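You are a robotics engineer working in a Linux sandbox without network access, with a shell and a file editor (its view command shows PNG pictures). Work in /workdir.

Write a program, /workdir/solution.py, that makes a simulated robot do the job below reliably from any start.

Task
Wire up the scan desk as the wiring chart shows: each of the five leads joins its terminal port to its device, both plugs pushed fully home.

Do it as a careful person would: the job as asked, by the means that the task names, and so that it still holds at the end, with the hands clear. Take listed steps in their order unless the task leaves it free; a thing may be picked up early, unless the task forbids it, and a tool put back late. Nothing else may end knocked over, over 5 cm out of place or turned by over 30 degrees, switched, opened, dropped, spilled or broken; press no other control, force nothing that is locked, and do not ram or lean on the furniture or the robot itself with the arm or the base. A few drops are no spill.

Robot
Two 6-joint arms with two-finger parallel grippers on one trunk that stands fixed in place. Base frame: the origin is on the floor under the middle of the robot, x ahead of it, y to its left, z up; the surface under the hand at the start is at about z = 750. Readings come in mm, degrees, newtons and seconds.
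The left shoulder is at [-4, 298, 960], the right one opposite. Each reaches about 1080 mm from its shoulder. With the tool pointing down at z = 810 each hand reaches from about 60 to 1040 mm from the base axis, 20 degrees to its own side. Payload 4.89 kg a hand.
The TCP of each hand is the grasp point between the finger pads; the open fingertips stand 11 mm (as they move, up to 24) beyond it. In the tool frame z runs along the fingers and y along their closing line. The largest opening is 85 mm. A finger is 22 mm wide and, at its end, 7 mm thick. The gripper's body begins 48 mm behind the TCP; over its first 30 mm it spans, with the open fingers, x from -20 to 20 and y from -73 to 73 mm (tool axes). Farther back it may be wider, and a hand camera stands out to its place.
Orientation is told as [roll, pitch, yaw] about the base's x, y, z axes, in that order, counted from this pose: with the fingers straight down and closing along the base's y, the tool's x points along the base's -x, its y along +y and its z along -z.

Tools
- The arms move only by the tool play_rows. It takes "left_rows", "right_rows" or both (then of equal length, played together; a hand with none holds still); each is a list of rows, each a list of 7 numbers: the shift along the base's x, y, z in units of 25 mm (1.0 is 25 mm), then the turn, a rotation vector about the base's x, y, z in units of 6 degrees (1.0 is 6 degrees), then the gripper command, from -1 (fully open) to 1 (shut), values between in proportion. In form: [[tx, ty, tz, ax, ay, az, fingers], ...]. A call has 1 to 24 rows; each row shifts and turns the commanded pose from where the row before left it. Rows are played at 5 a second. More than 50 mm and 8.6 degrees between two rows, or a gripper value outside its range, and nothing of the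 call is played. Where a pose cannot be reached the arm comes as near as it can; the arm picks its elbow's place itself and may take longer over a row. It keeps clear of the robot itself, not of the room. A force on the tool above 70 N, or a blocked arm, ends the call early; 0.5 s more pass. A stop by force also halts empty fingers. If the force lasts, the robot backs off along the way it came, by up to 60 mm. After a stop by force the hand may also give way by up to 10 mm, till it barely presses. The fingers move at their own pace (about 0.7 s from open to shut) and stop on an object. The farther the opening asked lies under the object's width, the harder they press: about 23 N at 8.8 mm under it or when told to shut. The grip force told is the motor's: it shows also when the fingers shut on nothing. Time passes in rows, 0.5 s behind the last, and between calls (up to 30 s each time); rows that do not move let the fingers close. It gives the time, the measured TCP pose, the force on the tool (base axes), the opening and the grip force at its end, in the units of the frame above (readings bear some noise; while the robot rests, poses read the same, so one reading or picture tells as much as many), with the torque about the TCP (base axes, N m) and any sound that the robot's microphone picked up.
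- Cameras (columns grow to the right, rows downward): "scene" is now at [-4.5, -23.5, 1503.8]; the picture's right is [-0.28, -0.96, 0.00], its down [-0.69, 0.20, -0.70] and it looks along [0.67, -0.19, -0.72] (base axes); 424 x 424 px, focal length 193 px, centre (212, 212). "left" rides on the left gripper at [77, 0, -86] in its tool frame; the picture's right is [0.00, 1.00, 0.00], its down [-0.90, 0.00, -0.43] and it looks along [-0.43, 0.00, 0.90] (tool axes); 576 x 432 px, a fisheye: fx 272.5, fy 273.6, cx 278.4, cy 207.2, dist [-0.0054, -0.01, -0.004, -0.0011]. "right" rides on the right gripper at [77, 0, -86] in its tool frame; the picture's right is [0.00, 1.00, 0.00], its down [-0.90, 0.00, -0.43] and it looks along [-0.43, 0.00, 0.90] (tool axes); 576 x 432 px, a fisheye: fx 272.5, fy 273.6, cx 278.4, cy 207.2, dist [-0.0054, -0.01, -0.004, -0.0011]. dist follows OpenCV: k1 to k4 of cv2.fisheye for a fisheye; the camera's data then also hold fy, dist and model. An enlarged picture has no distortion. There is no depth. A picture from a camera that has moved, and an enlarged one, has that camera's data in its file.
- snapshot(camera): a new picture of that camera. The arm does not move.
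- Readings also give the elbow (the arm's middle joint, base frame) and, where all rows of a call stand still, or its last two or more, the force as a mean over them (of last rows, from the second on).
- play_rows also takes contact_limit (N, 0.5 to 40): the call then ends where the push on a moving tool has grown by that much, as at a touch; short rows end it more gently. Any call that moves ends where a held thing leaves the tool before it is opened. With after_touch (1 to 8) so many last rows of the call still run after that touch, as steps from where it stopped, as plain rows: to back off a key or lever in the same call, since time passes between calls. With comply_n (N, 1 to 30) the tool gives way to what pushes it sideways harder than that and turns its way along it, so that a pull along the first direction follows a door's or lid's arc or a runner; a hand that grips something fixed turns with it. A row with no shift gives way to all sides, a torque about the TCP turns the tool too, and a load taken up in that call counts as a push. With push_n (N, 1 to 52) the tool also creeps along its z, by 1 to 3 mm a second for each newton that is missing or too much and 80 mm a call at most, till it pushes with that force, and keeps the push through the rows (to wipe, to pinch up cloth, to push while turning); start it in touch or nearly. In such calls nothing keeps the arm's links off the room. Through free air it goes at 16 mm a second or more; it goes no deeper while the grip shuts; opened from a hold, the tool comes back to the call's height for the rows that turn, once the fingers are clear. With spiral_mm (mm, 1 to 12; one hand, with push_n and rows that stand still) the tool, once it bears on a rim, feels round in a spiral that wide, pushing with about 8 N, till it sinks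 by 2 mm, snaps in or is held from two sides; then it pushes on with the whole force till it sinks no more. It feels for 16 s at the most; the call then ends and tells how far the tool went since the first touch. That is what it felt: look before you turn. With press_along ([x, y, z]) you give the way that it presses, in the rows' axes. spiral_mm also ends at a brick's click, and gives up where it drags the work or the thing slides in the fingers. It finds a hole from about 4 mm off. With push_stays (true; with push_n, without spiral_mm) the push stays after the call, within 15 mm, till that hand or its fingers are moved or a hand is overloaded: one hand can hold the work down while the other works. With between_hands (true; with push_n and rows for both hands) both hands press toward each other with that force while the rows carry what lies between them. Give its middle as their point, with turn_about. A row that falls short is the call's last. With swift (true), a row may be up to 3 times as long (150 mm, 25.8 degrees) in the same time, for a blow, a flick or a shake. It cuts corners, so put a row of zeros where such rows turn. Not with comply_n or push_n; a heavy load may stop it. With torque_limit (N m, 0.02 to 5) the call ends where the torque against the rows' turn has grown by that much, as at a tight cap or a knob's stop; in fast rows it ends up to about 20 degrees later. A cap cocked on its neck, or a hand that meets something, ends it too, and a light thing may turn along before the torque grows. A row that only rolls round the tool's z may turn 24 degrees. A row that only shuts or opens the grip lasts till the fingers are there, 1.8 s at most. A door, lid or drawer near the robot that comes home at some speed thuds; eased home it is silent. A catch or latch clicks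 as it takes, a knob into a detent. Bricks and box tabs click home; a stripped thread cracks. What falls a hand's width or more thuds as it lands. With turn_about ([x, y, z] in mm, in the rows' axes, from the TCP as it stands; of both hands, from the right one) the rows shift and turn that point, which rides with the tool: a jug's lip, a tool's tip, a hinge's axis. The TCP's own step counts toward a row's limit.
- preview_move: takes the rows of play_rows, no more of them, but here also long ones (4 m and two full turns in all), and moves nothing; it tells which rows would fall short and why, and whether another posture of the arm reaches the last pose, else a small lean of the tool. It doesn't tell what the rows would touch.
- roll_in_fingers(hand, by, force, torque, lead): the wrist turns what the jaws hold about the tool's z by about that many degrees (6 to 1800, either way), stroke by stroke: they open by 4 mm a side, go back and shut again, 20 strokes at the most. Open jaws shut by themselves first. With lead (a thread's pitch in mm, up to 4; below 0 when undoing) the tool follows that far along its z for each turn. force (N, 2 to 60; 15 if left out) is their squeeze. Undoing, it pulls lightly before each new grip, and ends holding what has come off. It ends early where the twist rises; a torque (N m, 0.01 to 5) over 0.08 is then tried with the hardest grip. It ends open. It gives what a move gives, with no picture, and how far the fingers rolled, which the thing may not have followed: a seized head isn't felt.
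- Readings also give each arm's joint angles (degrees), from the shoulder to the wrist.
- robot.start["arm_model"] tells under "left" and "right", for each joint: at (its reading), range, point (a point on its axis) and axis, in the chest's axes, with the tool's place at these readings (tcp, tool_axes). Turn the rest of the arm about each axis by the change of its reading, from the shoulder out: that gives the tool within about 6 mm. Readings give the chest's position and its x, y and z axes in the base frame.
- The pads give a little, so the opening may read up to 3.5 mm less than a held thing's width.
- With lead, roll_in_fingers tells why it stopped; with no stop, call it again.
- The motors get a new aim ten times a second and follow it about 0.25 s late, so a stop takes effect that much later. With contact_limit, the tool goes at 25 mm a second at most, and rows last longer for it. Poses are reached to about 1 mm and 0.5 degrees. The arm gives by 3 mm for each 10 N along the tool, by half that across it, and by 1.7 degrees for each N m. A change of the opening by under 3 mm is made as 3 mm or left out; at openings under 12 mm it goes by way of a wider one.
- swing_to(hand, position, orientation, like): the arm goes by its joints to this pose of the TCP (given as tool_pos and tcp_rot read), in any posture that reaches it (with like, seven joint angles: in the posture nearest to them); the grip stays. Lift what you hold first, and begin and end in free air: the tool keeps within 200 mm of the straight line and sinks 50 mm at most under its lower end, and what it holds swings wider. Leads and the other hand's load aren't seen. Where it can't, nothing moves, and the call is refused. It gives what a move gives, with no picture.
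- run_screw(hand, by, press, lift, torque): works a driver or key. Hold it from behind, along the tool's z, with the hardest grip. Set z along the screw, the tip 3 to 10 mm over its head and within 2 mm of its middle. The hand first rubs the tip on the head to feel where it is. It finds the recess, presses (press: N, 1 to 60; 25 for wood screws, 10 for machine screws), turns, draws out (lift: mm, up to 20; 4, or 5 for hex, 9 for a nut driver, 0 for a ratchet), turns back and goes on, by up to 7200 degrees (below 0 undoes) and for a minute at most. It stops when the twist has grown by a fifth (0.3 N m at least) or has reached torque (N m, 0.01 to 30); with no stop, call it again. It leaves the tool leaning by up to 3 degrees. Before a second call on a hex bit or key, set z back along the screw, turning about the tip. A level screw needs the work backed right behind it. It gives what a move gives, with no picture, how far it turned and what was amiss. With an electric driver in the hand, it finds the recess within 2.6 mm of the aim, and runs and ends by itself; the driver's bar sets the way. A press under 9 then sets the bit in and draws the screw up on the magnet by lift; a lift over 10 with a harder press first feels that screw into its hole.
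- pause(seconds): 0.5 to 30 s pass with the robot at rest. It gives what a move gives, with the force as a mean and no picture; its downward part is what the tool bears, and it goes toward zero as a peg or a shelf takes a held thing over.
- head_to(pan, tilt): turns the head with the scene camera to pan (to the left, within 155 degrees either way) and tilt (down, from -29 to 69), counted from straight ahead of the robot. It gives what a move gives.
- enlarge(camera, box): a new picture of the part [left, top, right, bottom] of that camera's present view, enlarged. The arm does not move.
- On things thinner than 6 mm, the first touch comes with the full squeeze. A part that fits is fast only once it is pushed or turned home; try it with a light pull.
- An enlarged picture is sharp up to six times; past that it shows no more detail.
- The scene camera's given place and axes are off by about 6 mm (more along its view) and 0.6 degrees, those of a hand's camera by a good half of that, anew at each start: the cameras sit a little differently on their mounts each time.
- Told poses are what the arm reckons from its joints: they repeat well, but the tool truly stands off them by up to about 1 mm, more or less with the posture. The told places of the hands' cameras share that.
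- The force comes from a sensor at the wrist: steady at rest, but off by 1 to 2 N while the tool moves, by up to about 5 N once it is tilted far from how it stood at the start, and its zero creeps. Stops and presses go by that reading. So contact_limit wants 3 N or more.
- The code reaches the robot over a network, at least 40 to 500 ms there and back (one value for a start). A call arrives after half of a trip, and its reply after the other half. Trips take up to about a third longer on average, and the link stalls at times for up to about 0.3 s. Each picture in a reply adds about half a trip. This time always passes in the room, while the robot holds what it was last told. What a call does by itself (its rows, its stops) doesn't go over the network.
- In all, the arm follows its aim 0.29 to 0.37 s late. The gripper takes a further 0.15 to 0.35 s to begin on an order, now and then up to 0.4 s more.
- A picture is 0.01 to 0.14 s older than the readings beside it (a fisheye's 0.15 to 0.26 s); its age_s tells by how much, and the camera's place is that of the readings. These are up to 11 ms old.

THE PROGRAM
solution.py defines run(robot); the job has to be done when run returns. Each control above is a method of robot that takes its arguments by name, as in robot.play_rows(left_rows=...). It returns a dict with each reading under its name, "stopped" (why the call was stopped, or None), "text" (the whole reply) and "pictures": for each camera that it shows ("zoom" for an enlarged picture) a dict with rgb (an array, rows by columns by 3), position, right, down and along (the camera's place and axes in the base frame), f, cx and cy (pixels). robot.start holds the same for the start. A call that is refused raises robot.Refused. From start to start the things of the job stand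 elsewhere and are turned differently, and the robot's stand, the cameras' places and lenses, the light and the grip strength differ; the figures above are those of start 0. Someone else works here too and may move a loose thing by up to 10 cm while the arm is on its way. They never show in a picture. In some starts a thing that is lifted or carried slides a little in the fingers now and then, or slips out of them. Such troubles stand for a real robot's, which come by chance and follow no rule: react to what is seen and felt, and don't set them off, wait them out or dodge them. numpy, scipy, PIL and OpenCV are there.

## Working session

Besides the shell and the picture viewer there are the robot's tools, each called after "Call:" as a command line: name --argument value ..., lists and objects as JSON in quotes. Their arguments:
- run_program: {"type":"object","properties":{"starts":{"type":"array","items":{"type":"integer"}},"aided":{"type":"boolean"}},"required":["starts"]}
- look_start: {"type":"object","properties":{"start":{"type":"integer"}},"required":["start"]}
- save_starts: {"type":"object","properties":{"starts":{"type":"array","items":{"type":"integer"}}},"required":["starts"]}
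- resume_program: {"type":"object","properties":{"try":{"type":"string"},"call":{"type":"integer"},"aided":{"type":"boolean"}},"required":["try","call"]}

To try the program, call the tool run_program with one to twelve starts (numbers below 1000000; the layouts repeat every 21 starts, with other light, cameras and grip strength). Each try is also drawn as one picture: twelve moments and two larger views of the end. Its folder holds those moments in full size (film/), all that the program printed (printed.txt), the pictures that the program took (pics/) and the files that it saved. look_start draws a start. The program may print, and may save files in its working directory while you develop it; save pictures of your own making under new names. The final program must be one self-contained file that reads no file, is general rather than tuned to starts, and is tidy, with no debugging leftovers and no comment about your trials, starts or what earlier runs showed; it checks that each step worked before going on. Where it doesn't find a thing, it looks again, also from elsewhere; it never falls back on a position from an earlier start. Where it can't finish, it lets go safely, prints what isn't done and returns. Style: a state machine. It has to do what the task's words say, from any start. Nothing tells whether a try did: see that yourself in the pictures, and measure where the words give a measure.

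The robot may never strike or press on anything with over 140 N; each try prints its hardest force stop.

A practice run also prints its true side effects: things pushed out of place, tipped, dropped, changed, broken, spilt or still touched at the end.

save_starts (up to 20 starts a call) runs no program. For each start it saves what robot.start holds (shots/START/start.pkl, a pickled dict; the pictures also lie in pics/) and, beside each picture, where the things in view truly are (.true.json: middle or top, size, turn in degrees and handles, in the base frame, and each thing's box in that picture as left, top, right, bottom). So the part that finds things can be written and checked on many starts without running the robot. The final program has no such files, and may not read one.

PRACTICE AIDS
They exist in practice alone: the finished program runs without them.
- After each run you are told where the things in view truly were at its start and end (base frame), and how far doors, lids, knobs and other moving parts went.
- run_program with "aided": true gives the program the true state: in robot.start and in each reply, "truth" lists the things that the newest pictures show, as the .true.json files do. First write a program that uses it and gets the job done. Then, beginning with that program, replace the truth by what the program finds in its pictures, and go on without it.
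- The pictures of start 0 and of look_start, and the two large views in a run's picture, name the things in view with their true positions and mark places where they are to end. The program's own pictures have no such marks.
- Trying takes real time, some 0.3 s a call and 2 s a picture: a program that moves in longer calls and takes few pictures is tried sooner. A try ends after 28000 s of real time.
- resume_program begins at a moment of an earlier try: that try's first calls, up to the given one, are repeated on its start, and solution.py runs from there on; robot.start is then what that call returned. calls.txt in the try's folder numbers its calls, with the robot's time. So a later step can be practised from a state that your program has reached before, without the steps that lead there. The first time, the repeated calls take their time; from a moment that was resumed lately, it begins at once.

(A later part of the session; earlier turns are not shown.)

```bash
cd /workdir && cat src/40_plugs.py | head -420
```

```text
# ---------------------------------------------------------------- plugs and cables

@dataclass
class Plug:
    """A plug's pose. place is the middle of its body's front; the axes point ahead, left and up."""
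    kind: Kind
    place: np.ndarray
    axes: np.ndarray

    @staticmethod
    def lying(kind, place, heading, roll=0.0):
        rise = kind.body[1 if roll else 2] / 2
        return Plug(kind, np.array([place[0], place[1], DESK_Z + rise]), turn(roll, 0, heading))

    def at(self, local):
        return self.place + np.asarray(local, float) @ self.axes.T

    def moved(self, change):
        """The plug shifted along and turned about its own axes, about its body's middle."""
        middle = np.array([-self.kind.body[0] / 2, 0.0, 0.0])
        axes = self.axes @ Rotation.from_rotvec(change[3:], degrees=True).as_matrix()
        return Plug(self.kind, self.at(middle + change[:3]) - axes @ middle, axes)

    def seen_from(self, position, axes):
        return Plug(self.kind, axes.T @ (self.place - position), axes.T @ self.axes)

    def carried_to(self, position, axes):
        return Plug(self.kind, position + axes @ self.place, axes @ self.axes)

    def angle_to(self, other):
        return float(np.degrees(Rotation.from_matrix(self.axes.T @ other.axes).magnitude()))

    @property
    def heading(self):
        return heading_of(self.axes[:, 0])

    @property
    def middle(self):
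        return self.at([-self.kind.body[0] / 2, 0, 0])

    @property
    def nose(self):
        return self.at([self.kind.tip[0], 0, 0])

    @property
    def tail(self):
        return self.at([-self.kind.body[0] - BOOT, 0, 0])

    @property
    def on_its_side(self):
        return not self.kind.round and abs(self.axes[2, 1]) > abs(self.axes[2, 2])

    @property
    def breadth(self):
        """Of its body, seen from above."""
        upward = np.array([1.0, 0.0]) if self.kind.round else np.abs(self.axes[2, :0:-1])
        return float(upward @ self.kind.body[1:] / np.linalg.norm(upward))


@dataclass(eq=False)
class Lead:
    row: int                                        # of the chart
    colour: tuple
    other_colours: list
    kind: Kind
    sockets: list                                   # the left one first
    loose: list = field(default_factory=list)       # its plugs that were last seen lying about
    misses: list = field(default_factory=list)      # places where a close look found no plug

    @property
    def empty_sockets(self):
        return [socket for socket in self.sockets if not socket.filled]

    def beside_lane(self, socket, place):
        """How far a place is to the left of where this lead's cable hangs from a socket."""
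        return place[1] - socket.place[1] + (10 if socket is self.sockets[0] else -10)

    def note(self, sightings):
        """Keep the surest of some sightings, given as (score, plug), as the loose plugs."""
        rated = [(score - 0.2 * sum(np.linalg.norm(plug.middle - miss) < 30 for miss in self.misses), plug)
                 for score, plug in sightings]
        self.loose = []
        for score, plug in sorted(rated, key=lambda item: -item[0]):
            if score > 0.45 and len(self.loose) < len(self.empty_sockets) and all(
                    np.linalg.norm(plug.middle - other.middle) > 15 for other in self.loose):
                dbg("  ", self.row, score, dbg_plug(plug))  # DBG
                self.loose.append(plug)

    def pairs(self):
        """Which loose plug goes to which socket, as (socket, plug), such that the ends don't cross."""
        if len(self.loose) == len(self.empty_sockets):
            return list(zip(self.empty_sockets, sorted(self.loose, key=lambda plug: -plug.tail[1])))
        return [(min(self.empty_sockets, key=lambda socket: np.linalg.norm(socket.place - plug.place)), plug)
                for plug in self.loose]


def within(distance, limit):
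    """How surely (0 to 1) a distance is under a limit."""
    return float(np.clip((limit - distance) / 15, 0, 1))


class Task:
    """A loose plug, the socket that it is to go into, and how its cable runs in one of the head's views."""

    def __init__(self, lead, socket, plug, views):
        self.lead, self.socket, self.plug = lead, socket, plug
        self.view = min(views, key=lambda view: abs(view.project(plug.at(-80 * X))[0] - view.centre[0]))
        path = np.vstack([np.linspace(plug.place, plug.tail, 9, endpoint=False),
                          trace_cable([self.view], lead, plug, 160)])
        self.cable = np.linspace(path[:-1], path[1:], 4, endpoint=False, axis=1).reshape(-1, 3)

    def side_of(self, other):
        return np.sign(other.plug.middle[1] - self.plug.middle[1])

    def sweeps(self, side, place, margin):
        """How surely the cable, on the way to the socket, comes over a place that is now to one side (1 is left)."""
        return within(side * self.lead.beside_lane(self.socket, place), margin)

    def covered_by(self, other, stretch):
        """How plainly the other's colour takes the place of this cable's, somewhere in a stretch of it."""
        own, theirs = (self.view.sample(self.cable[None, stretch], self.view.coloured([task.lead.colour]))
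                       for task in (self, other))
        return np.max(theirs - own)

    def lifts(self, other):
        """How much (0 to 1) taking up this plug takes another along, whose cable lies across it."""
        crossing = np.argwhere(np.linalg.norm((self.cable[:, None] - other.cable)[..., :2], axis=-1) < 4)
        if len(crossing) == 0 or self.lead is other.lead:
            return 0.0
        first = crossing[np.argmin(crossing.sum(axis=1))]
        own, theirs = crossing[crossing.sum(axis=1) < first.sum() + 30].T
        under = self.covered_by(other, own) > max(other.covered_by(self, theirs), 0)
        return float(under * np.prod(1 - first / 240))


def best_first(harm, effort):
    """The task to begin with, in the order with the least harm. harm[i, j] is done if i comes before j."""
    @lru_cache(maxsize=None)
    def least(rest):
        return min((harm[first, list(rest)].sum() + least(rest - {first}) for first in rest), default=0.0)

    tasks = frozenset(range(len(harm)))
    return min(tasks, key=lambda first: 1.2 * harm[first].sum() + least(tasks - {first}) + effort[first])


def rod(start, end, start_width, end_width):
    angles = np.linspace(0, 2 * np.pi, 24, endpoint=False)
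    return np.array([[x, width / 2 * np.cos(a), width / 2 * np.sin(a)]
                     for x, width in ((start, start_width), (end, end_width)) for a in angles])


def body_corners(kind, inset=0.0):
    """Points whose hull is a plug's body, in the plug's axes."""
    length, width, height = np.array(kind.body) - 2 * inset
    if kind.round:
        return rod(-inset, -inset - length, width, width)
    return np.array([[x, y, z] for x in (-inset, -inset - length)
                     for y in (-width / 2, width / 2) for z in (-height / 2, height / 2)])


def plug_pattern(view, plug, reach):
    """How a plug would look on a map of the desk at 1 mm to a cell: weights for its inside and its rim."""
    def drawn(local):
        flat = view.on_plane(view.project(plug.at(local)), plug.middle, Z) - plug.middle
        image = np.zeros((2 * reach + 1, 2 * reach + 1), np.uint8)
        cv2.fillConvexPoly(image, cv2.convexHull(np.round((flat[:, :2] + reach) * 16).astype(np.int32)), 1, shift=4)
        return image

    rear = -plug.kind.body[0]
    body, boot = drawn(body_corners(plug.kind, 0.8)), drawn(rod(rear, rear - BOOT - 3, 6, 2))
    cable = drawn(rod(rear, rear - BOOT - 12, 7, 14))
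    near, far = (cv2.dilate(body, cv2.getStructuringElement(cv2.MORPH_ELLIPSE, (n, n))) for n in (3, 11))
    rim, boot = far & ~near & ~cable & 1, boot & ~body & 1
    return (0.85 * body / body.sum() + 0.15 * boot / max(boot.sum(), 1) - rim / rim.sum()).astype(np.float32)


def find_plugs(view, lead, middle, size):
    """The lead's plugs that lie on a piece of the desk, as (score, plug), the surest first."""
    middle = np.array([middle[0], middle[1], DESK_Z + lead.kind.body[2] / 2])
    points = grid(middle, X, Y, size, 1.0)
    own = view.sample(points, view.coloured([lead.colour]))
    covered = view.sample(points, view.coloured(lead.other_colours))
    image = np.maximum(own, 0.5 * covered)
    headings = np.arange(-180, 180, 8)
    scores = []
    for heading in headings:
        plug = Plug.lying(lead.kind, middle + turn(0, 0, heading) @ [lead.kind.body[0] / 2, 0, 0], heading)
        scores.append(cv2.filter2D(image, -1, plug_pattern(view, plug, 44), borderType=cv2.BORDER_CONSTANT))
    best, choice = np.max(scores, axis=0), np.argmax(scores, axis=0)
    found = []
    for _ in range(3):
        _, score, _, (u, v) = cv2.minMaxLoc(best)
        heading = headings[choice[v, u]]
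        plug = Plug.lying(lead.kind, points[v, u] + turn(0, 0, heading) @ [lead.kind.body[0] / 2, 0, 0], heading)
        if score > 0.5 and view.shows(np.array([plug.nose, plug.tail])).all():
            found.append((score, plug))
        for along in (-12, 0, 12):
            cv2.circle(best, tuple(int(c) for c in (u, v) + along * plug.axes[:2, 0]), 11, 0.0, -1)
    return found


def outline_edges(view, lead, plug, reach):
    """Points of the body's outline, their outward directions in the picture, and where its edge is seen.

    The edge is where the lead's colour falls off most steeply. Also gives the share of the outline that is on it.
    """
    rounding = 0.2 if plug.kind.round else 1.5
    corners = body_corners(plug.kind, rounding)
    pixels = view.project(plug.at(corners))
    hull = cv2.convexHull(pixels.astype(np.float32), returnPoints=False).ravel()
    scale = view.scale(plug.middle)
    points, normals = [], []
    for a, b in zip(hull, np.roll(hull, -1)):
        side = pixels[b] - pixels[a]
        length = np.linalg.norm(side)
        count = int(length * scale / 0.8 + 0.6)
        for share in (np.arange(count) + 0.5) / max(count, 1):
            points.append(corners[a] + share * (corners[b] - corners[a]))
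            normals.append(np.array([side[1], -side[0]]) / length)
    points, normals = np.array(points), np.array(normals)
    steps = np.arange(-reach - 0.7, reach + 0.75, 0.1)
    scales = ((plug.at(points) - view.position) @ view.axes[2] / view.focal[0])[:, None]
    lines = (view.project(plug.at(points))[:, None] + normals[:, None] * ((steps + rounding) / scales)[..., None])
    own, other, tint = (cv2.remap(image, *lines.astype(np.float32).transpose(2, 0, 1), cv2.INTER_LINEAR) for image in (
        view.coloured([lead.colour]), view.coloured(lead.other_colours), view.tint(lead.colour)))
    steps = steps[7:-7]
    is_edge = (own[:, :-14] > 0.5) & (tint[:, 14:] < 0.55 * tint[:, :-14])
    fall = np.where(is_edge, (tint[:, 5:-9] - tint[:, 9:-5]) * (1 - 0.5 * np.abs(steps) / reach), 0)
    offset = steps[np.argmax(fall, axis=1)]
    edges = view.project(plug.at(points)) + normals * offset[:, None] / scales
    open_view = (other.max(axis=1) < 0.5) & view.shows(plug.at(points), 4)
    seen = (fall.max(axis=1) > 0) & open_view
    share = np.sum(seen & (np.abs(offset) < 0.6)) / max(open_view.sum(), 0.5 * len(points))
    return points[seen], normals[seen] * scales[seen], edges[seen], share


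def fit_plug(views, lead, guess, spread, reaches=(5.0, 3.0, 1.5, 1.0)):
    """The pose near a guess whose outline fits the views, and the share of the outline that does.

    spread tells how far off the guess may be, along and about the plug's own axes.
    """
    change = np.zeros(6)
    for reach in reaches:
        edges = [outline_edges(view, lead, guess.moved(change), reach) for view in views]

        def residuals(values):
            plug = guess.moved(values)
            misses = np.concatenate([np.sum((view.project(plug.at(points)) - seen) * normals, axis=1)
                                     for view, (points, normals, seen, _) in zip(views, edges)]) / (reach / 5)
            return np.concatenate([0.5 * np.sign(misses) * np.sqrt(np.log1p(misses ** 2)), values / spread])

        change = least_squares(residuals, change, x_scale=np.minimum(spread, 2), max_nfev=12).x
    plug = guess.moved(change)
    return plug, float(np.mean([outline_edges(view, lead, plug, 1.0)[3] for view in views]))


def fit_loose_plug(views, lead, rough):
    """Fit a plug that the first view shows. It mostly lies on the desk, but may be propped up or dangle."""
    kind, fits = lead.kind, []
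    may_roll = np.array([1, 1, 1, 0.01 if kind.round else 1, 1, 1])
    for roll in (0,) if kind.round else (0, 90):
        plug, share = fit_plug(views, lead, Plug.lying(kind, rough.place, rough.heading, roll), PROPPED_UP * may_roll)
        flat, merit = Plug.lying(kind, plug.place, plug.heading, roll), share
        if plug.middle[2] - flat.middle[2] < 1.8 and plug.angle_to(flat) < 7:
            plug, merit = fit_plug(views, lead, flat, ON_THE_DESK, (2.0, 1.0))
        fits.append((merit - 0.05 * plug.on_its_side, plug, share))
    if max(fit[2] for fit in fits) < 0.75:
        sight = rough.middle - views[0].position
        for rise, pitch, swing in product((6, 17, 28, 38), (5, 45), (-20, 20)):
            axes = turn(0, pitch, rough.heading + swing)
            guess = Plug(kind, rough.middle + sight * rise / sight[2] + axes[:, 0] * kind.body[0] / 2, axes)
            plug, share = fit_plug(views, lead, guess, DANGLING * may_roll, (8.0, 5.0, 3.0, 1.5, 1.0))
            fits.append((share - 0.1, plug, share))
    return max(fits, key=lambda fit: fit[0])[1:]


def trace_cable(views, lead, plug, length):
    """Points along a plug's cable, 4 mm apart, from its boot on. It keeps to the desk unless the views tell otherwise."""
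    masks = [cv2.GaussianBlur(np.maximum(view.coloured([lead.colour]), 0.45 * view.coloured(lead.other_colours)),
                              (0, 0), 1.0 / view.scale(plug.middle)) for view in views]
    swings, climbs = np.array(list(product(np.arange(-30, 31, 3), np.arange(-15, 16, 5) if views[1:] else [-10]))).T
    path, ahead = [plug.tail], -plug.axes[:, 0]
    while len(path) * 4 < length:
        yaw, pitch = np.radians(heading_of(ahead) + swings), np.arcsin(ahead[2]) + np.radians(climbs)
        directions = np.stack([np.cos(pitch) * np.cos(yaw), np.cos(pitch) * np.sin(yaw), np.sin(pitch)], -1)
        fan = path[-1] + directions[:, None] * np.arange(2.0, 15.0)[:, None]
        fan[..., 2] = np.maximum(fan[..., 2], DESK_Z + CABLE / 2)
        covers = [view.sample(fan, mask).mean(axis=1) for view, mask in zip(views, masks) if view.shows(fan).all()]
        if not covers or np.mean(covers, axis=0).max() < 0.25:
            break
        best = np.argmax(np.mean(covers, axis=0) - np.hypot(swings, climbs) / 600 - fan[:, -1, 2] / 150)
        ahead = (fan[best, 2] - path[-1]) / np.linalg.norm(fan[best, 2] - path[-1])
        path.append(fan[best, 2])


# ---------------------------------------------------------------- where the fingers can go

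@dataclass
class Hold:
    """A pose of the hand around a point of a lead, which has some width there, with the opening to get there."""
    position: np.ndarray
    axes: np.ndarray
    point: np.ndarray
    width: float
    opening: float
    floor: float = 0.0          # what is lower than this over the desk is passed over
    on_cable: bool = False

    @property
    def clearance(self):
        """Of the open fingers' lowest corner over the desk."""
        corners = [[x, side * (self.opening / 2 + 7), FINGER_TIP] for x in (-11, 11) for side in (-1, 1)]
        return float(np.min(corners @ self.axes[2]) + self.position[2] - DESK_Z)

    def backed(self, distance):
        """The hand's pose some way back along the fingers."""
        return self.position - distance * self.axes[:, 2], self.axes

    def room(self):
        """Points that fill the room of the fingers as they come down and shut, and the room between them."""
        local = np.array([[x, side * y, FINGER_TIP - up]
                          for up in (-1, 1, 3, 5, 8, 11, 14, 18, 22, 26, 30, 35, 40, 45, 50)
                          for y in np.arange((self.width / 2 + 2) % 1.5, self.opening / 2 + (9 if up < 6 else 15), 1.5)
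                          for x in np.arange(-12.5, 13, 2.5) for side in (-1, 1)])
        points = self.position + local @ self.axes.T
        matter = points[:, 2] > DESK_Z + max(self.floor, 1.0)
        between = np.abs(local[:, 1]) < self.width / 2 + 1.9
        return points[matter & ~between], points[matter & between]


class Clutter:
    """Where the leads lie around one plug, going by their colours in views from two sides."""

    def __init__(self, views, plug, own, leads):
        self.views, self.plug, self.own, self.leads = views, plug, own, leads
        self.half_height = plug.kind.body[1 if plug.on_its_side else 2] / 2
        self.outlines = [np.zeros(view.rgb.shape[:2], np.uint8) for view in views]
        for view, outline in zip(views, self.outlines):
            for part in (body_corners(plug.kind, -1.0), rod(-plug.kind.body[0], -plug.kind.body[0] - BOOT, 10, 8)):
                cv2.fillConvexPoly(outline, cv2.convexHull(np.round(view.project(plug.at(part))).astype(np.int32)), 1)

    def occupied(self, points, own_from=DESK_Z):
        """Which points lie within a lead; for the plug's own lead, only those from some height on.

        Only a lead that hangs from a socket can be high up.
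        """
        on_plug = np.array([view.sample(points[None], outline)[0] > 0
                            for view, outline in zip(self.views, self.outlines)])
        outside = np.array([~view.shows(points) for view in self.views])
        found = np.zeros(len(points), bool)
        for lead in self.leads:
            seen = np.array([view.sample(points[None], view.coloured([lead.colour]))[0] > 0.5 for view in self.views])
            hidden = on_plug & (points[:, 2] < self.plug.middle[2] + self.half_height)
            possible = points[:, 2] < DESK_Z + 20
            for socket in lead.sockets:
                possible |= socket.filled & (np.linalg.norm(points - socket.place, axis=1) < 190)
            if lead is self.own:
                seen, hidden = seen & ~on_plug, on_plug if len(lead.empty_sockets) == 1 else hidden
                possible &= points[:, 2] > own_from
            found |= possible & seen.any(axis=0) & (seen | hidden | outside).all(axis=0)
        return found

    def crowding(self, hold):
        fingers, between = hold.room()
        return int(self.occupied(fingers).sum() + self.occupied(between, own_from=hold.point[2] + 17).sum())

    def room_map(self, cable):
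        """For the desk around the plug, the distance to the nearest other thing; as a function of points."""
        plug = self.plug
        points = grid(np.array([*plug.middle[:2], DESK_Z + CABLE / 2]), X, Y, (440, 440), 1.0)
        own, taken = (np.any([view.sample(points, view.coloured(colours)) > 0.5 for view in self.views], axis=0)
                      .astype(np.uint8) for colours in ([self.own.colour], self.own.other_colours))
        for path, thickness in ((cable, 12), (np.array([plug.place, plug.tail]), 32)):
            cv2.polylines(own, [(path - points[0, 0])[:, :2].astype(np.int32)], False, 0, thickness)
        free = np.any([view.shows(points) for view in self.views], axis=0) & (own + taken == 0)
        room = cv2.distanceTransform(free.astype(np.uint8), cv2.DIST_L2, 3)
        return lambda places: room[tuple(np.clip(places - points[0, 0], 0, 440).astype(int).T[1::-1])]

    def cover(self, height):
        """Where along the plug, from the front of its body, a cable passes over it within some height."""
        kind = self.plug.kind
        along = np.arange(-kind.body[0] - BOOT, kind.tip[0], 1.0)
        tops = np.where((along < 0) & (along > -kind.body[0]), self.half_height, 2.5)
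        line, own_from = self.plug.at(along[:, None] * X), self.plug.tail[2] + 16
        return along[np.any([self.occupied(line + (tops + rise)[:, None] * Z, own_from)
                             for rise in np.arange(0.0, height + 1, 2.0)], axis=0)]


def working_holds(plug):
    """Holds from which a plug can be pushed home: leaning back, with the fingers behind the body's front."""
    axes = tool_axes(0, -TILT, plug.heading)
    position = plug.place - HOLD_BEHIND * (turn(0, 0, plug.heading) @ X)
    position[2] = plug.middle[2] - plug.kind.body[2] / 2 + HOLD_RISE
    return [Hold(position, axes, plug.middle, plug.kind.body[1], plug.kind.body[1] + slack) for slack in (12.0, 6.0)]


def pushing_hold(plug):
    """The hold on a plug's boot from which the fingertips bear on the back of its body."""
    axes = tool_axes(0, -TILT, plug.heading)
    point = plug.at([-plug.kind.body[0] - 2.5, 0.0, -1.5])
    return Hold(point - axes @ FINGER_CORNER, axes, point, 7.0, 20.0)


def moving_holds(plug, cable):
    """Holds on a plug or its cable that are only good for shifting it; upright, or leaning back and aside."""
    def hold_at(point, direction, width, least_clearance, lean, roll, **more):
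        axes = tool_axes(roll, -lean, wrap(2 * heading_of(direction)) / 2)
        hold = Hold(point - axes @ [6.0 * bool(lean), 0, FINGER_TIP - 9], axes, point, width, max(width + 7, 14), **more)
        hold.position = hold.backed(max(least_clearance - hold.clearance, 0) / -axes[2, 2])[0]
        return hold

    holds = []
    for lean, roll in ((0, 0), (TILT, 0), (TILT, 12), (TILT, -12)):
        for point in plug.at(np.arange(-plug.kind.body[0] - 2, 3.0, 4.0)[:, None] * X):
            holds.append(hold_at(point, plug.axes[:, 0], plug.breadth, 1.0, lean, roll))
            if not roll:
                holds.append(hold_at(point, plug.axes[:, 0], plug.breadth, CABLE + 0.3, lean, roll, floor=8.5))
        for index in range(1, min(len(cable) - 3, 10 if roll else len(cable)), 2):
            behind, ahead = cable[index + 3], cable[max(index - 3, 0)]
```

```bash
cd /workdir && tail -n +420 src/40_plugs.py; cat src/50_arm.py src/60_job.py
```

```text
            behind, ahead = cable[index + 3], cable[max(index - 3, 0)]
            point = (behind + ahead + 2 * cable[index]) / 4
            holds.append(hold_at(point, ahead - behind, CABLE + 2, 0.0, lean, roll, on_cable=True))
    return holds


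def ways_to_shift(plug, hold):
    """Where a hold can take a plug, as (the hand's shift, its turn, the plug's new pose).

    A plug that is held by its cable can only be dragged, and swings in line as it follows.
    """
    arm = (plug.middle - hold.point) * [1, 1, 0]
    for shift in grid(STILL, X, Y, (240, 240 if hold.on_cable else 400), 10.0).reshape(-1, 3):
        distance, slant = np.linalg.norm(shift), wrap(heading_of(arm) - heading_of(-shift))
        if distance < 25 or (hold.on_cable and abs(slant) > 65):
            continue
        if hold.on_cable:
            trailing = 2 * np.arctan(np.tan(np.radians(slant) / 2) * np.exp(-distance / np.linalg.norm(arm)))
            turns = [np.degrees(trailing) - slant]
        else:
            turns = {np.clip(heading - plug.heading, -80, 80) for heading in (-25.0, 0.0, 25.0)}
        for angle in turns:
            place = hold.point + shift + turn(0, 0, angle) @ (plug.place - hold.point)
            yield shift, angle, Plug.lying(plug.kind, place, plug.heading + angle)


# ---------------------------------------------------------------- the arms

def enlarge(robot, camera, whole, points):
    """An enlarged picture around some points; whole is the camera's present full view."""
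    pixels = whole.project(points).reshape(-1, 2)
    side = int(np.clip(np.ptp(pixels, axis=0).max(), whole.size.min() / 6, whole.size.min()))
    corner = np.clip((pixels.min(0) + pixels.max(0) - side) / 2, 0, whole.size - side).astype(int)
    box = [int(value) for value in (*corner, *(corner + side))]
    reply = robot.enlarge(camera=camera, box=box)
    Arm.robot_last = reply  # DBG
    return reply["pictures"]["zoom"]


class Arm:
    """One arm with its gripper and camera. It keeps track of the pose that it was last told."""

    FULLY_OPEN = 85.0
    # The corners of the fingers, the knuckles, the gripper's body and the camera, in the tool's axes.
    CORNERS = np.array([[x, side * y, z] for side in (-1, 1) for x, y, z in (
        (11, 22, 24), (-11, 22, 24), (20, 52, -40), (-20, 52, -40), (-53, 25, -78), (-53, 25, -122),
        (88, 22, -78), (101, 22, -106))], float)

    def __init__(self, robot, side):
        self.robot, self.side, self.reading = robot, side, robot.start
        self.base = np.array([60.0, 420.0 if side == "left" else -420.0, 960.0])
        self.aim, self.aim_axes = self.position, self.axes
        self.opening = self.FULLY_OPEN
        self.mount = np.zeros(6)
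        self.desk_colour = None
        self.heard = ""
        self.whole = View(robot.start["pictures"][side])
        self.lens = self.axes.T @ (self.whole.position - self.position)
        self.lens_axes = self.whole.axes @ self.axes

    @property
    def position(self):
        return np.array(self.reading[self.side + "_tool_pos"], float)

    @property
    def axes(self):
        return tool_axes(*self.reading[self.side + "_tcp_rot"])

    @property
    def force(self):
        return np.array(self.reading[self.side + "_wrist_force"], float)

    @property
    def width(self):
        return float(self.reading[self.side + "_width"])

    def reaches(self, position, axes):
        """Whether the wrist, 242 mm behind the TCP, is within the span of the arm's two long links."""
        x, y, z = position - 242 * axes[:, 2] - self.base
        return np.hypot(np.sqrt(max(x * x + y * y - 134 ** 2, 0)) - 100, z) < 797

    def play(self, steps, **options):
        """Play steps of (shift, rotation vector). Returns why they were stopped, or None."""
        fingers = 1 - 2 * self.opening / self.FULLY_OPEN
        for first in range(0, len(steps), 24):
            batch = steps[first:first + 24]
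            rows = [[*map(float, shift / 25), *map(float, twist / 6), float(fingers)] for shift, twist in batch]
            self.reading = self.robot.play_rows(**{self.side + "_rows": rows}, **options)
            self.heard += "".join(line for line in self.reading["text"].splitlines() if line.startswith("heard"))
            for shift, twist in batch:
                self.aim = self.aim + shift
                self.aim_axes = Rotation.from_rotvec(twist, degrees=True).as_matrix() @ self.aim_axes
            dbg_play(self, len(batch), options)  # DBG
            if self.reading["stopped"]:
                self.aim, self.aim_axes = self.position, self.axes
                return self.reading["stopped"]
        return None

    def steps_to(self, poses, pace):
        steps, position, axes = [], self.aim, self.aim_axes
        for next_position, next_axes in poses:
            shift = next_position - position
            twist = Rotation.from_matrix(next_axes @ axes.T).as_rotvec(degrees=True)
            count = int(np.ceil(max(np.linalg.norm(shift) / pace, np.linalg.norm(twist) / 8) - 1e-3))
            steps += [(shift / count, twist / count) for _ in range(count)]
            position, axes = next_position, next_axes
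        return steps

    def move(self, *poses, pace=45.0, rest=0):
        """Go through poses in free air, then stand still for some rows."""
        stopped = self.play(self.steps_to(poses, pace) + [(STILL, STILL)] * rest)
        missing = np.linalg.norm(self.position - self.aim)
        self.aim, self.aim_axes = self.position, self.axes
        if stopped:
            raise Trouble(f"the {self.side} arm was stopped: {stopped}")
        if missing > 15:
            raise Trouble(f"the {self.side} arm fell {missing:.0f} mm short of its aim")

    def shift(self, offset, pace=45.0, rest=0):
        self.move((self.aim + offset, self.aim_axes), pace=pace, rest=rest)

    def feel(self, offset, limit, pace=3.0):
        """Go slowly until something pushes back. True if it did; the aim then stays where the hand got to."""
        start, axes = self.aim, self.aim_axes
        touched = self.play(self.steps_to([(start + offset, axes)], pace), contact_limit=limit)
        if touched:
            self.aim, self.aim_axes = start + offset * ((self.position - start) @ offset) / (offset @ offset), axes
        return bool(touched)

    def drag(self, *poses):
        """Go slowly through poses with a cable in the fingers, but stop before it pulls a plug out."""
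        self.play(self.steps_to(poses, 5.0), contact_limit=4.5)

    def grip(self, opening):
        self.opening = opening
        self.play([(STILL, STILL)] * 2)

    def viewpoint(self, target, axes, distance, lean):
        """The pose from which the camera sees a target, lean degrees from the tool's z toward the fingers."""
        sight = axes @ [-np.sin(np.radians(lean)), 0.0, np.cos(np.radians(lean))]
        return target - distance * sight - axes @ self.lens, axes

    def look(self, points):
        """An enlarged picture that shows these points."""
        self.whole.position = self.position + self.axes @ (self.lens + self.mount[:3])
        self.whole.axes = self.lens_axes @ self.axes.T
        view = View(enlarge(self.robot, self.side, self.whole, points), self.axes).mounted(self.mount)
        view.desk_colour = self.desk_colour
        dbg_view(view)  # DBG
        return view

    def finger_middle(self, view):
        """Where a view shows the middle between the shut fingers, along the tool's y: their backs mirror each other."""
        points = grid(self.position + self.axes @ [11.0, 0.0, 12.0], *self.axes.T[1:], (self.width + 18, 16), 0.1)
        grey = cv2.GaussianBlur(np.log(view.sample(points).mean(axis=2) + 10), (0, 0), 1.5)
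        edges = np.sqrt(np.abs(np.gradient(grey.mean(axis=0)))).astype(np.float32)
        scores = cv2.matchTemplate(np.pad(edges, 50, mode="edge"), edges[::-1].copy(), cv2.TM_CCOEFF_NORMED).ravel()
        dbg("   middle", (np.argmax(scores) - 50) * 0.05, scores.max())  # DBG
        return (np.argmax(scores) - 50) * 0.05 if scores.max() > 0.6 else 0.0


# ---------------------------------------------------------------- the job

class Job:
    """The state machine. Each state is a method that returns the next state, or None at the end."""

    HEAD_POSES = ((-8, 35), (-22, 33), (8, 37))                     # (pan, tilt), one after the other
    STRIPS = (140.0, -200.0, -540.0)                                # the desk is surveyed in strips along y
    MEASURING_TURNS = ((45, 0), (22, 35), (22, -35), (8, 0))        # the tool's (tilt, yaw)
    WORK_OPENING = 50.0                                             # the fingers are then out of the camera's way
    HOVER = 60.0                                                    # back from a hold, the fingers clear all plugs
    STANDOFF = 24.0                                                 # from here the hole shows over the plug's nose
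    POKES = ((0, 0), (0, 2), (0, -2), (1.6, 0), (-1.6, 0))          # (left, up) from where the hole is seen
    MOST_FAILURES = 7                                               # for one socket
    MOST_CLEARINGS = 2                                              # for one socket
    MOST_SHIFTS = 4                                                 # of one plug, in a row
    MOST_LOOKS = 4                                                  # at the sockets and the chart

    def __init__(self, robot):
        self.robot = robot
        self.arms = (Arm(robot, "left"), Arm(robot, "right"))
        self.scene = self.desk_colour = self.chart = None
        self.head_mount = np.zeros(6)
        self.strips = []                                            # the head's last views of the desk
        self.sockets, self.leads = [], []
        self.inward = X                                             # into the sockets
        self.looks = self.shifts = self.pokes = self.pops = 0
        self.checked = False                                        # every plug was looked at after the last work
        # What is being worked on:
        self.arm = self.arms[1]
        self.lead = self.socket = self.plug = self.clutter = self.hold = None
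        self.in_the_way = None                                      # how surely a place is in another plug's way
        self.held = None                                            # the plug in the tool's axes
        self.held_look = None                                       # the same by its outline alone, to tell a slip by

    def run(self):
        state = self.survey
        while state:
            dbg("==", state.__name__, self.socket and self.sockets.index(self.socket))  # DBG
            if self.arm.reading["time"] > DBG_TIME and state == self.choose: state = self.finish  # DBG
            try:
                state = state()
            except (Trouble, self.robot.Refused) as trouble:
                print(f"{state.__name__}: {trouble}")
                dbg("!!", trouble)  # DBG
                state = None if state == self.finish else self.finish if state == self.recover else self.recover

    # -- the room

    def depth(self, points):
        """How far points lie behind the devices' fronts; negative before them."""
        return (points - self.sockets[0].place) @ self.inward

    def possible(self, arm, position, axes):
        """Whether an arm reaches a pose, with its hand clear of the devices and the desk."""
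        corners = position + Arm.CORNERS @ axes.T
        depth, rise = self.depth(corners), corners[:, 2] - DESK_Z
        return arm.reaches(position, axes) and np.all(
            (rise > -1) & ((depth < -3) | ((depth < 45) & (rise > DEVICE_RISE))))

    def seated(self, socket, gap=None):
        """The pose of a plug in a socket, or with its nose a gap before it."""
        back = 0.0 if gap is None else socket.kind.tip[0] + gap
        return Plug(socket.kind, socket.place - back * self.inward, turn(0, 0, heading_of(self.inward)))

    def lead_of(self, socket):
        return next(lead for lead in self.leads if socket in lead.sockets)

    def arms_for(self, plug):
        """The arms that can hold a plug in this pose, the one at work first."""
        hold = working_holds(plug)[0]
        return sorted((arm for arm in self.arms if arm.reaches(hold.position + 10 * self.inward, hold.axes)),
                      key=lambda arm: arm is not self.arm)

    # -- moving and looking

    def travel(self, arm, position, axes, rest=0):
        """Take an empty hand somewhere, over the plugs and cables."""
        height = DESK_Z + 100
        poses = [(arm.aim + max(height - arm.aim[2], 0) * Z, arm.aim_axes),
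                 (position + max(height - position[2], 0) * Z, axes), (position, axes)]
        arm.move(*poses, rest=rest)

    def park(self, arm):
        home = np.array([450.0, 480.0 if arm.side == "left" else -750.0, 1100.0])
        if np.linalg.norm(arm.aim - home) > 15:
            self.travel(arm, home, tool_axes())

    def put_to_work(self, arm):
        for other in self.arms:
            if other is not arm:
                self.park(other)
        self.arm, arm.opening = arm, self.WORK_OPENING

    def viewing_side(self):
        """The side (1 is left) from which the hand looks first; it changes after each failure."""
        return (1 if self.arm.side == "left" else -1) * (-1) ** self.socket.failures

    def look_down(self, target, heading, roll, distance, half):
        """Look at a piece of the desk from beside and behind a heading, as steeply as there is room for."""
        yaw = np.clip(heading if abs(heading) <= 90 else wrap(heading + 180), -45, 45)
        for tilt in (15, 25, 35, 45):
            for share in (1.0, 0.5, 0.0):
                pose = self.arm.viewpoint(target, tool_axes(roll, -tilt, yaw * share), distance, 5)
                if self.possible(self.arm, *pose):
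                    self.travel(self.arm, *pose, rest=2)
                    return self.arm.look(grid(target, pose[1][:, 0], pose[1][:, 1], (2 * half, 2 * half), half))
        raise Trouble("the hand can't get to a place to look from")

    def turn_head(self, attempt):
        pan, tilt = self.HEAD_POSES[attempt % len(self.HEAD_POSES)]
        self.robot.head_to(pan=pan, tilt=tilt)
        self.scene = View(self.robot.snapshot(camera="scene")["pictures"]["scene"]).mounted(self.head_mount)

    def scene_view(self, points):
        view = View(enlarge(self.robot, "scene", self.scene, points), self.scene.carrier).mounted(self.head_mount)
        view.desk_colour = self.desk_colour
        dbg_view(view)  # DBG
        return view

    def desk_views(self):
        for arm in self.arms:
            self.park(arm)
        return [self.scene_view(grid(np.array([780.0, y, DESK_Z + 20]), X, Y, (400, 400), 200))
                for y in self.STRIPS]

    def loose_plugs(self, view, lead, middle, size):
        """What find_plugs finds, without the devices and the plugs that are in their sockets."""
        taken = [view.on_plane(view.project(self.seated(socket).middle), (DESK_Z + 5) * Z, Z)
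                 for socket in lead.sockets if socket.filled]
        return [(score, plug) for score, plug in find_plugs(view, lead, middle, size)
                if self.depth(plug.middle) < 5 and all(np.linalg.norm(plug.middle - place) > 25 for place in taken)]

    # -- states: getting to know the desk

    def survey(self):
        """Find the row of sockets and the chart with the head's camera."""
        self.turn_head(self.looks)
        self.looks += 1
        views = self.desk_views()
        self.sockets = socket_row(views)
        if len(self.sockets) < 2 * LEAD_COUNT:
            raise Trouble(f"only {len(self.sockets)} sockets are seen")
        middle = np.mean([socket.place for socket in self.sockets], axis=0)
        self.desk_colour = views[1].median_colour(grid(middle - [160, 0, SOCKET_RISE], X, Y, (200, 300), 5))
        for y in (0.0, -400.0, 400.0):
            wide = self.scene_view(grid(np.array([middle[0] + 200, y, DESK_Z + 250]), Y, Z, (800, 400), 200))
            bars = chart_bars(wide)
            if bars:
                left, right = (np.mean([bar[side] for bar in bars], axis=0) for side in (0, 1))
                frame = np.array([left - 0.95 * (right - left), right + 0.95 * (right - left)])
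                close = self.scene_view(wide.position + 1000 * wide.rays(frame))
                bars = chart_bars(close)
                if bars:
                    self.chart = [(bar[2], [chart_label(close, bars, row, side) for side in (0, 1)])
                                  for row, bar in enumerate(bars)]
                    return self.measure
        raise Trouble("the wiring chart is not seen")

    def measure(self):
        """See the sockets from several sides with both hands, which also shows how their cameras sit."""
        places = np.array([socket.place for socket in self.sockets])
        shots = []
        for index, arm in enumerate(self.arms):
            self.put_to_work(arm)
            own = [place for place in places if arm.reaches(place - 20 * X, tool_axes(0, -TILT, 0))]
            targets = np.linspace(own[0], own[-1], max(len(own), 5))
            for count, target in enumerate(targets if arm.side == "left" else targets[::-1]):
                poses = (arm.viewpoint(target, tool_axes(0, -tilt, yaw), 260, 22 - 0.3 * tilt)
                         for tilt, yaw in np.roll(self.MEASURING_TURNS, -count, axis=0))
                pose = next((pose for pose in poses if arm.reaches(*pose)), None)
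                if pose:
                    self.travel(arm, *pose, rest=2)
                    view = arm.look(grid(target, pose[1][:, 1], Z, (260, 20), 10))
                    shots.append((index, view, first_sightings(view, self.sockets)))
            arm.desk_colour = np.median([view.median_colour(grid(view.on_plane(view.size / 2, places[0], Z) - [
                70, 0, SOCKET_RISE], X, Y, (80, 200), 5)) for owner, view, _ in shots if owner == index], axis=0)
        places, mounts, _ = adjust(shots, places, np.zeros((2, 6)))

        inward = np.cross(places[0] - places[-1], Z) / np.linalg.norm(places[0] - places[-1])
        votes = [[] for _ in places]
        for owner, view, sightings in shots:
            view.mounted(mounts[owner])
            sightings.clear()
            for index, place in enumerate(places):
                score, seen, kind = match_socket(view, place, inward, KINDS, 3.0)
                if score > 0.85 and view.shows(place, 14 / view.scale(place)):
                    sightings.append((index, view.project(seen)))
                    whole = view.shows(grid(place + LABEL_RISE * Z, Y, Z, (76, 16), 4)).all()
                    votes[index].append((kind, whole - view.rays(view.project(place)) @ -inward, view))
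        if not all(votes):
            raise Trouble("the hands' cameras did not see every socket")
        places, mounts, errors = adjust(shots, places, mounts)
        dbg("mounts", mounts[0], mounts[1], "errors", np.sort(errors)[-3:], "x", places[:, 0], "y", places[:, 1], "z", places[:, 2])  # DBG
        if np.percentile(errors, 80) > 1.0:
            raise Trouble("the views of the sockets don't agree")

        self.inward = np.cross(places[0] - places[-1], Z) / np.linalg.norm(places[0] - places[-1])
        for arm, mount in zip(self.arms, mounts):
            arm.mount = mount
        self.head_mount = head_mount(self.scene, [socket.place for socket in self.sockets], places)
        dbg("head", self.head_mount)  # DBG
        for socket, place, seen in zip(self.sockets, places, votes):
            kinds = [kind for kind, _, _ in seen]
            socket.place, socket.kind = place, max(KINDS, key=kinds.count)
            socket.label = socket_label(max(seen, key=lambda vote: vote[1])[2], place, self.inward)
        return self.read_chart

    def read_chart(self):
        """Match the chart's words to the sockets' labels; that tells which lead joins which two."""
        words = [word for _, pair in self.chart for word in pair]
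        scores = np.array([[likeness(word, socket.label) for socket in self.sockets] for word in words])
        rows, columns = linear_sum_assignment(scores, maximize=True)
        dbg("chart", columns, scores[rows, columns] * 100, [c for c, _ in self.chart])  # DBG
        colours = [colour for colour, _ in self.chart]
        leads = []
        for row, colour in enumerate(colours):
            sockets = [self.sockets[index] for index in sorted(columns[2 * row:2 * row + 2])]
            if sockets[0].kind is not sockets[1].kind or scores[rows, columns][2 * row:2 * row + 2].min() < 0.5:
                raise Trouble(f"row {row + 1} of the chart doesn't match the sockets")
            leads.append(Lead(row + 1, colour, colours[:row] + colours[row + 1:], sockets[0].kind, sockets))
        # Short spans go first, so that the long ones come to lie around them.
        self.leads = sorted(leads, key=lambda lead: np.linalg.norm(lead.sockets[0].place - lead.sockets[1].place))
        return self.overview

    def overview(self):
        """Find the loose plugs with the head's camera. After trouble it looks from another pose."""
        leads = [lead for lead in self.leads if lead.empty_sockets]
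        if leads:
            self.turn_head(self.looks - 1 + sum(socket.failures for socket in self.sockets))
            self.strips = self.desk_views()
        for lead in leads:
            lead.note([item for view, y in zip(self.strips, self.STRIPS)
                       for item in self.loose_plugs(view, lead, np.array([760.0, y]), (400, 480))]
                      + [(0.6, plug) for plug in lead.loose])
        return self.choose

    def search(self):
        """Go along the devices with the hands' cameras, for a plug that the head's camera doesn't find."""
        self.socket.failures += 1
        back = (70, 70, 200)[self.socket.failures % 3] * self.inward + SOCKET_RISE * Z
        targets = np.linspace(self.sockets[0].place + 50 * Y, self.sockets[-1].place, 6) - back
        for target in sorted(targets, key=lambda place: np.linalg.norm(place - self.socket.place)):
            for arm in self.arms_for(Plug.lying(self.lead.kind, target, 0.0))[:1]:
                self.put_to_work(arm)
                view = self.look_down(target, 0.0, 14 * self.viewing_side(), 310, 130)
                self.lead.note(self.loose_plugs(view, self.lead, target, (320, 320)))
                if self.lead.loose:
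                    return self.choose
        return self.overview
```

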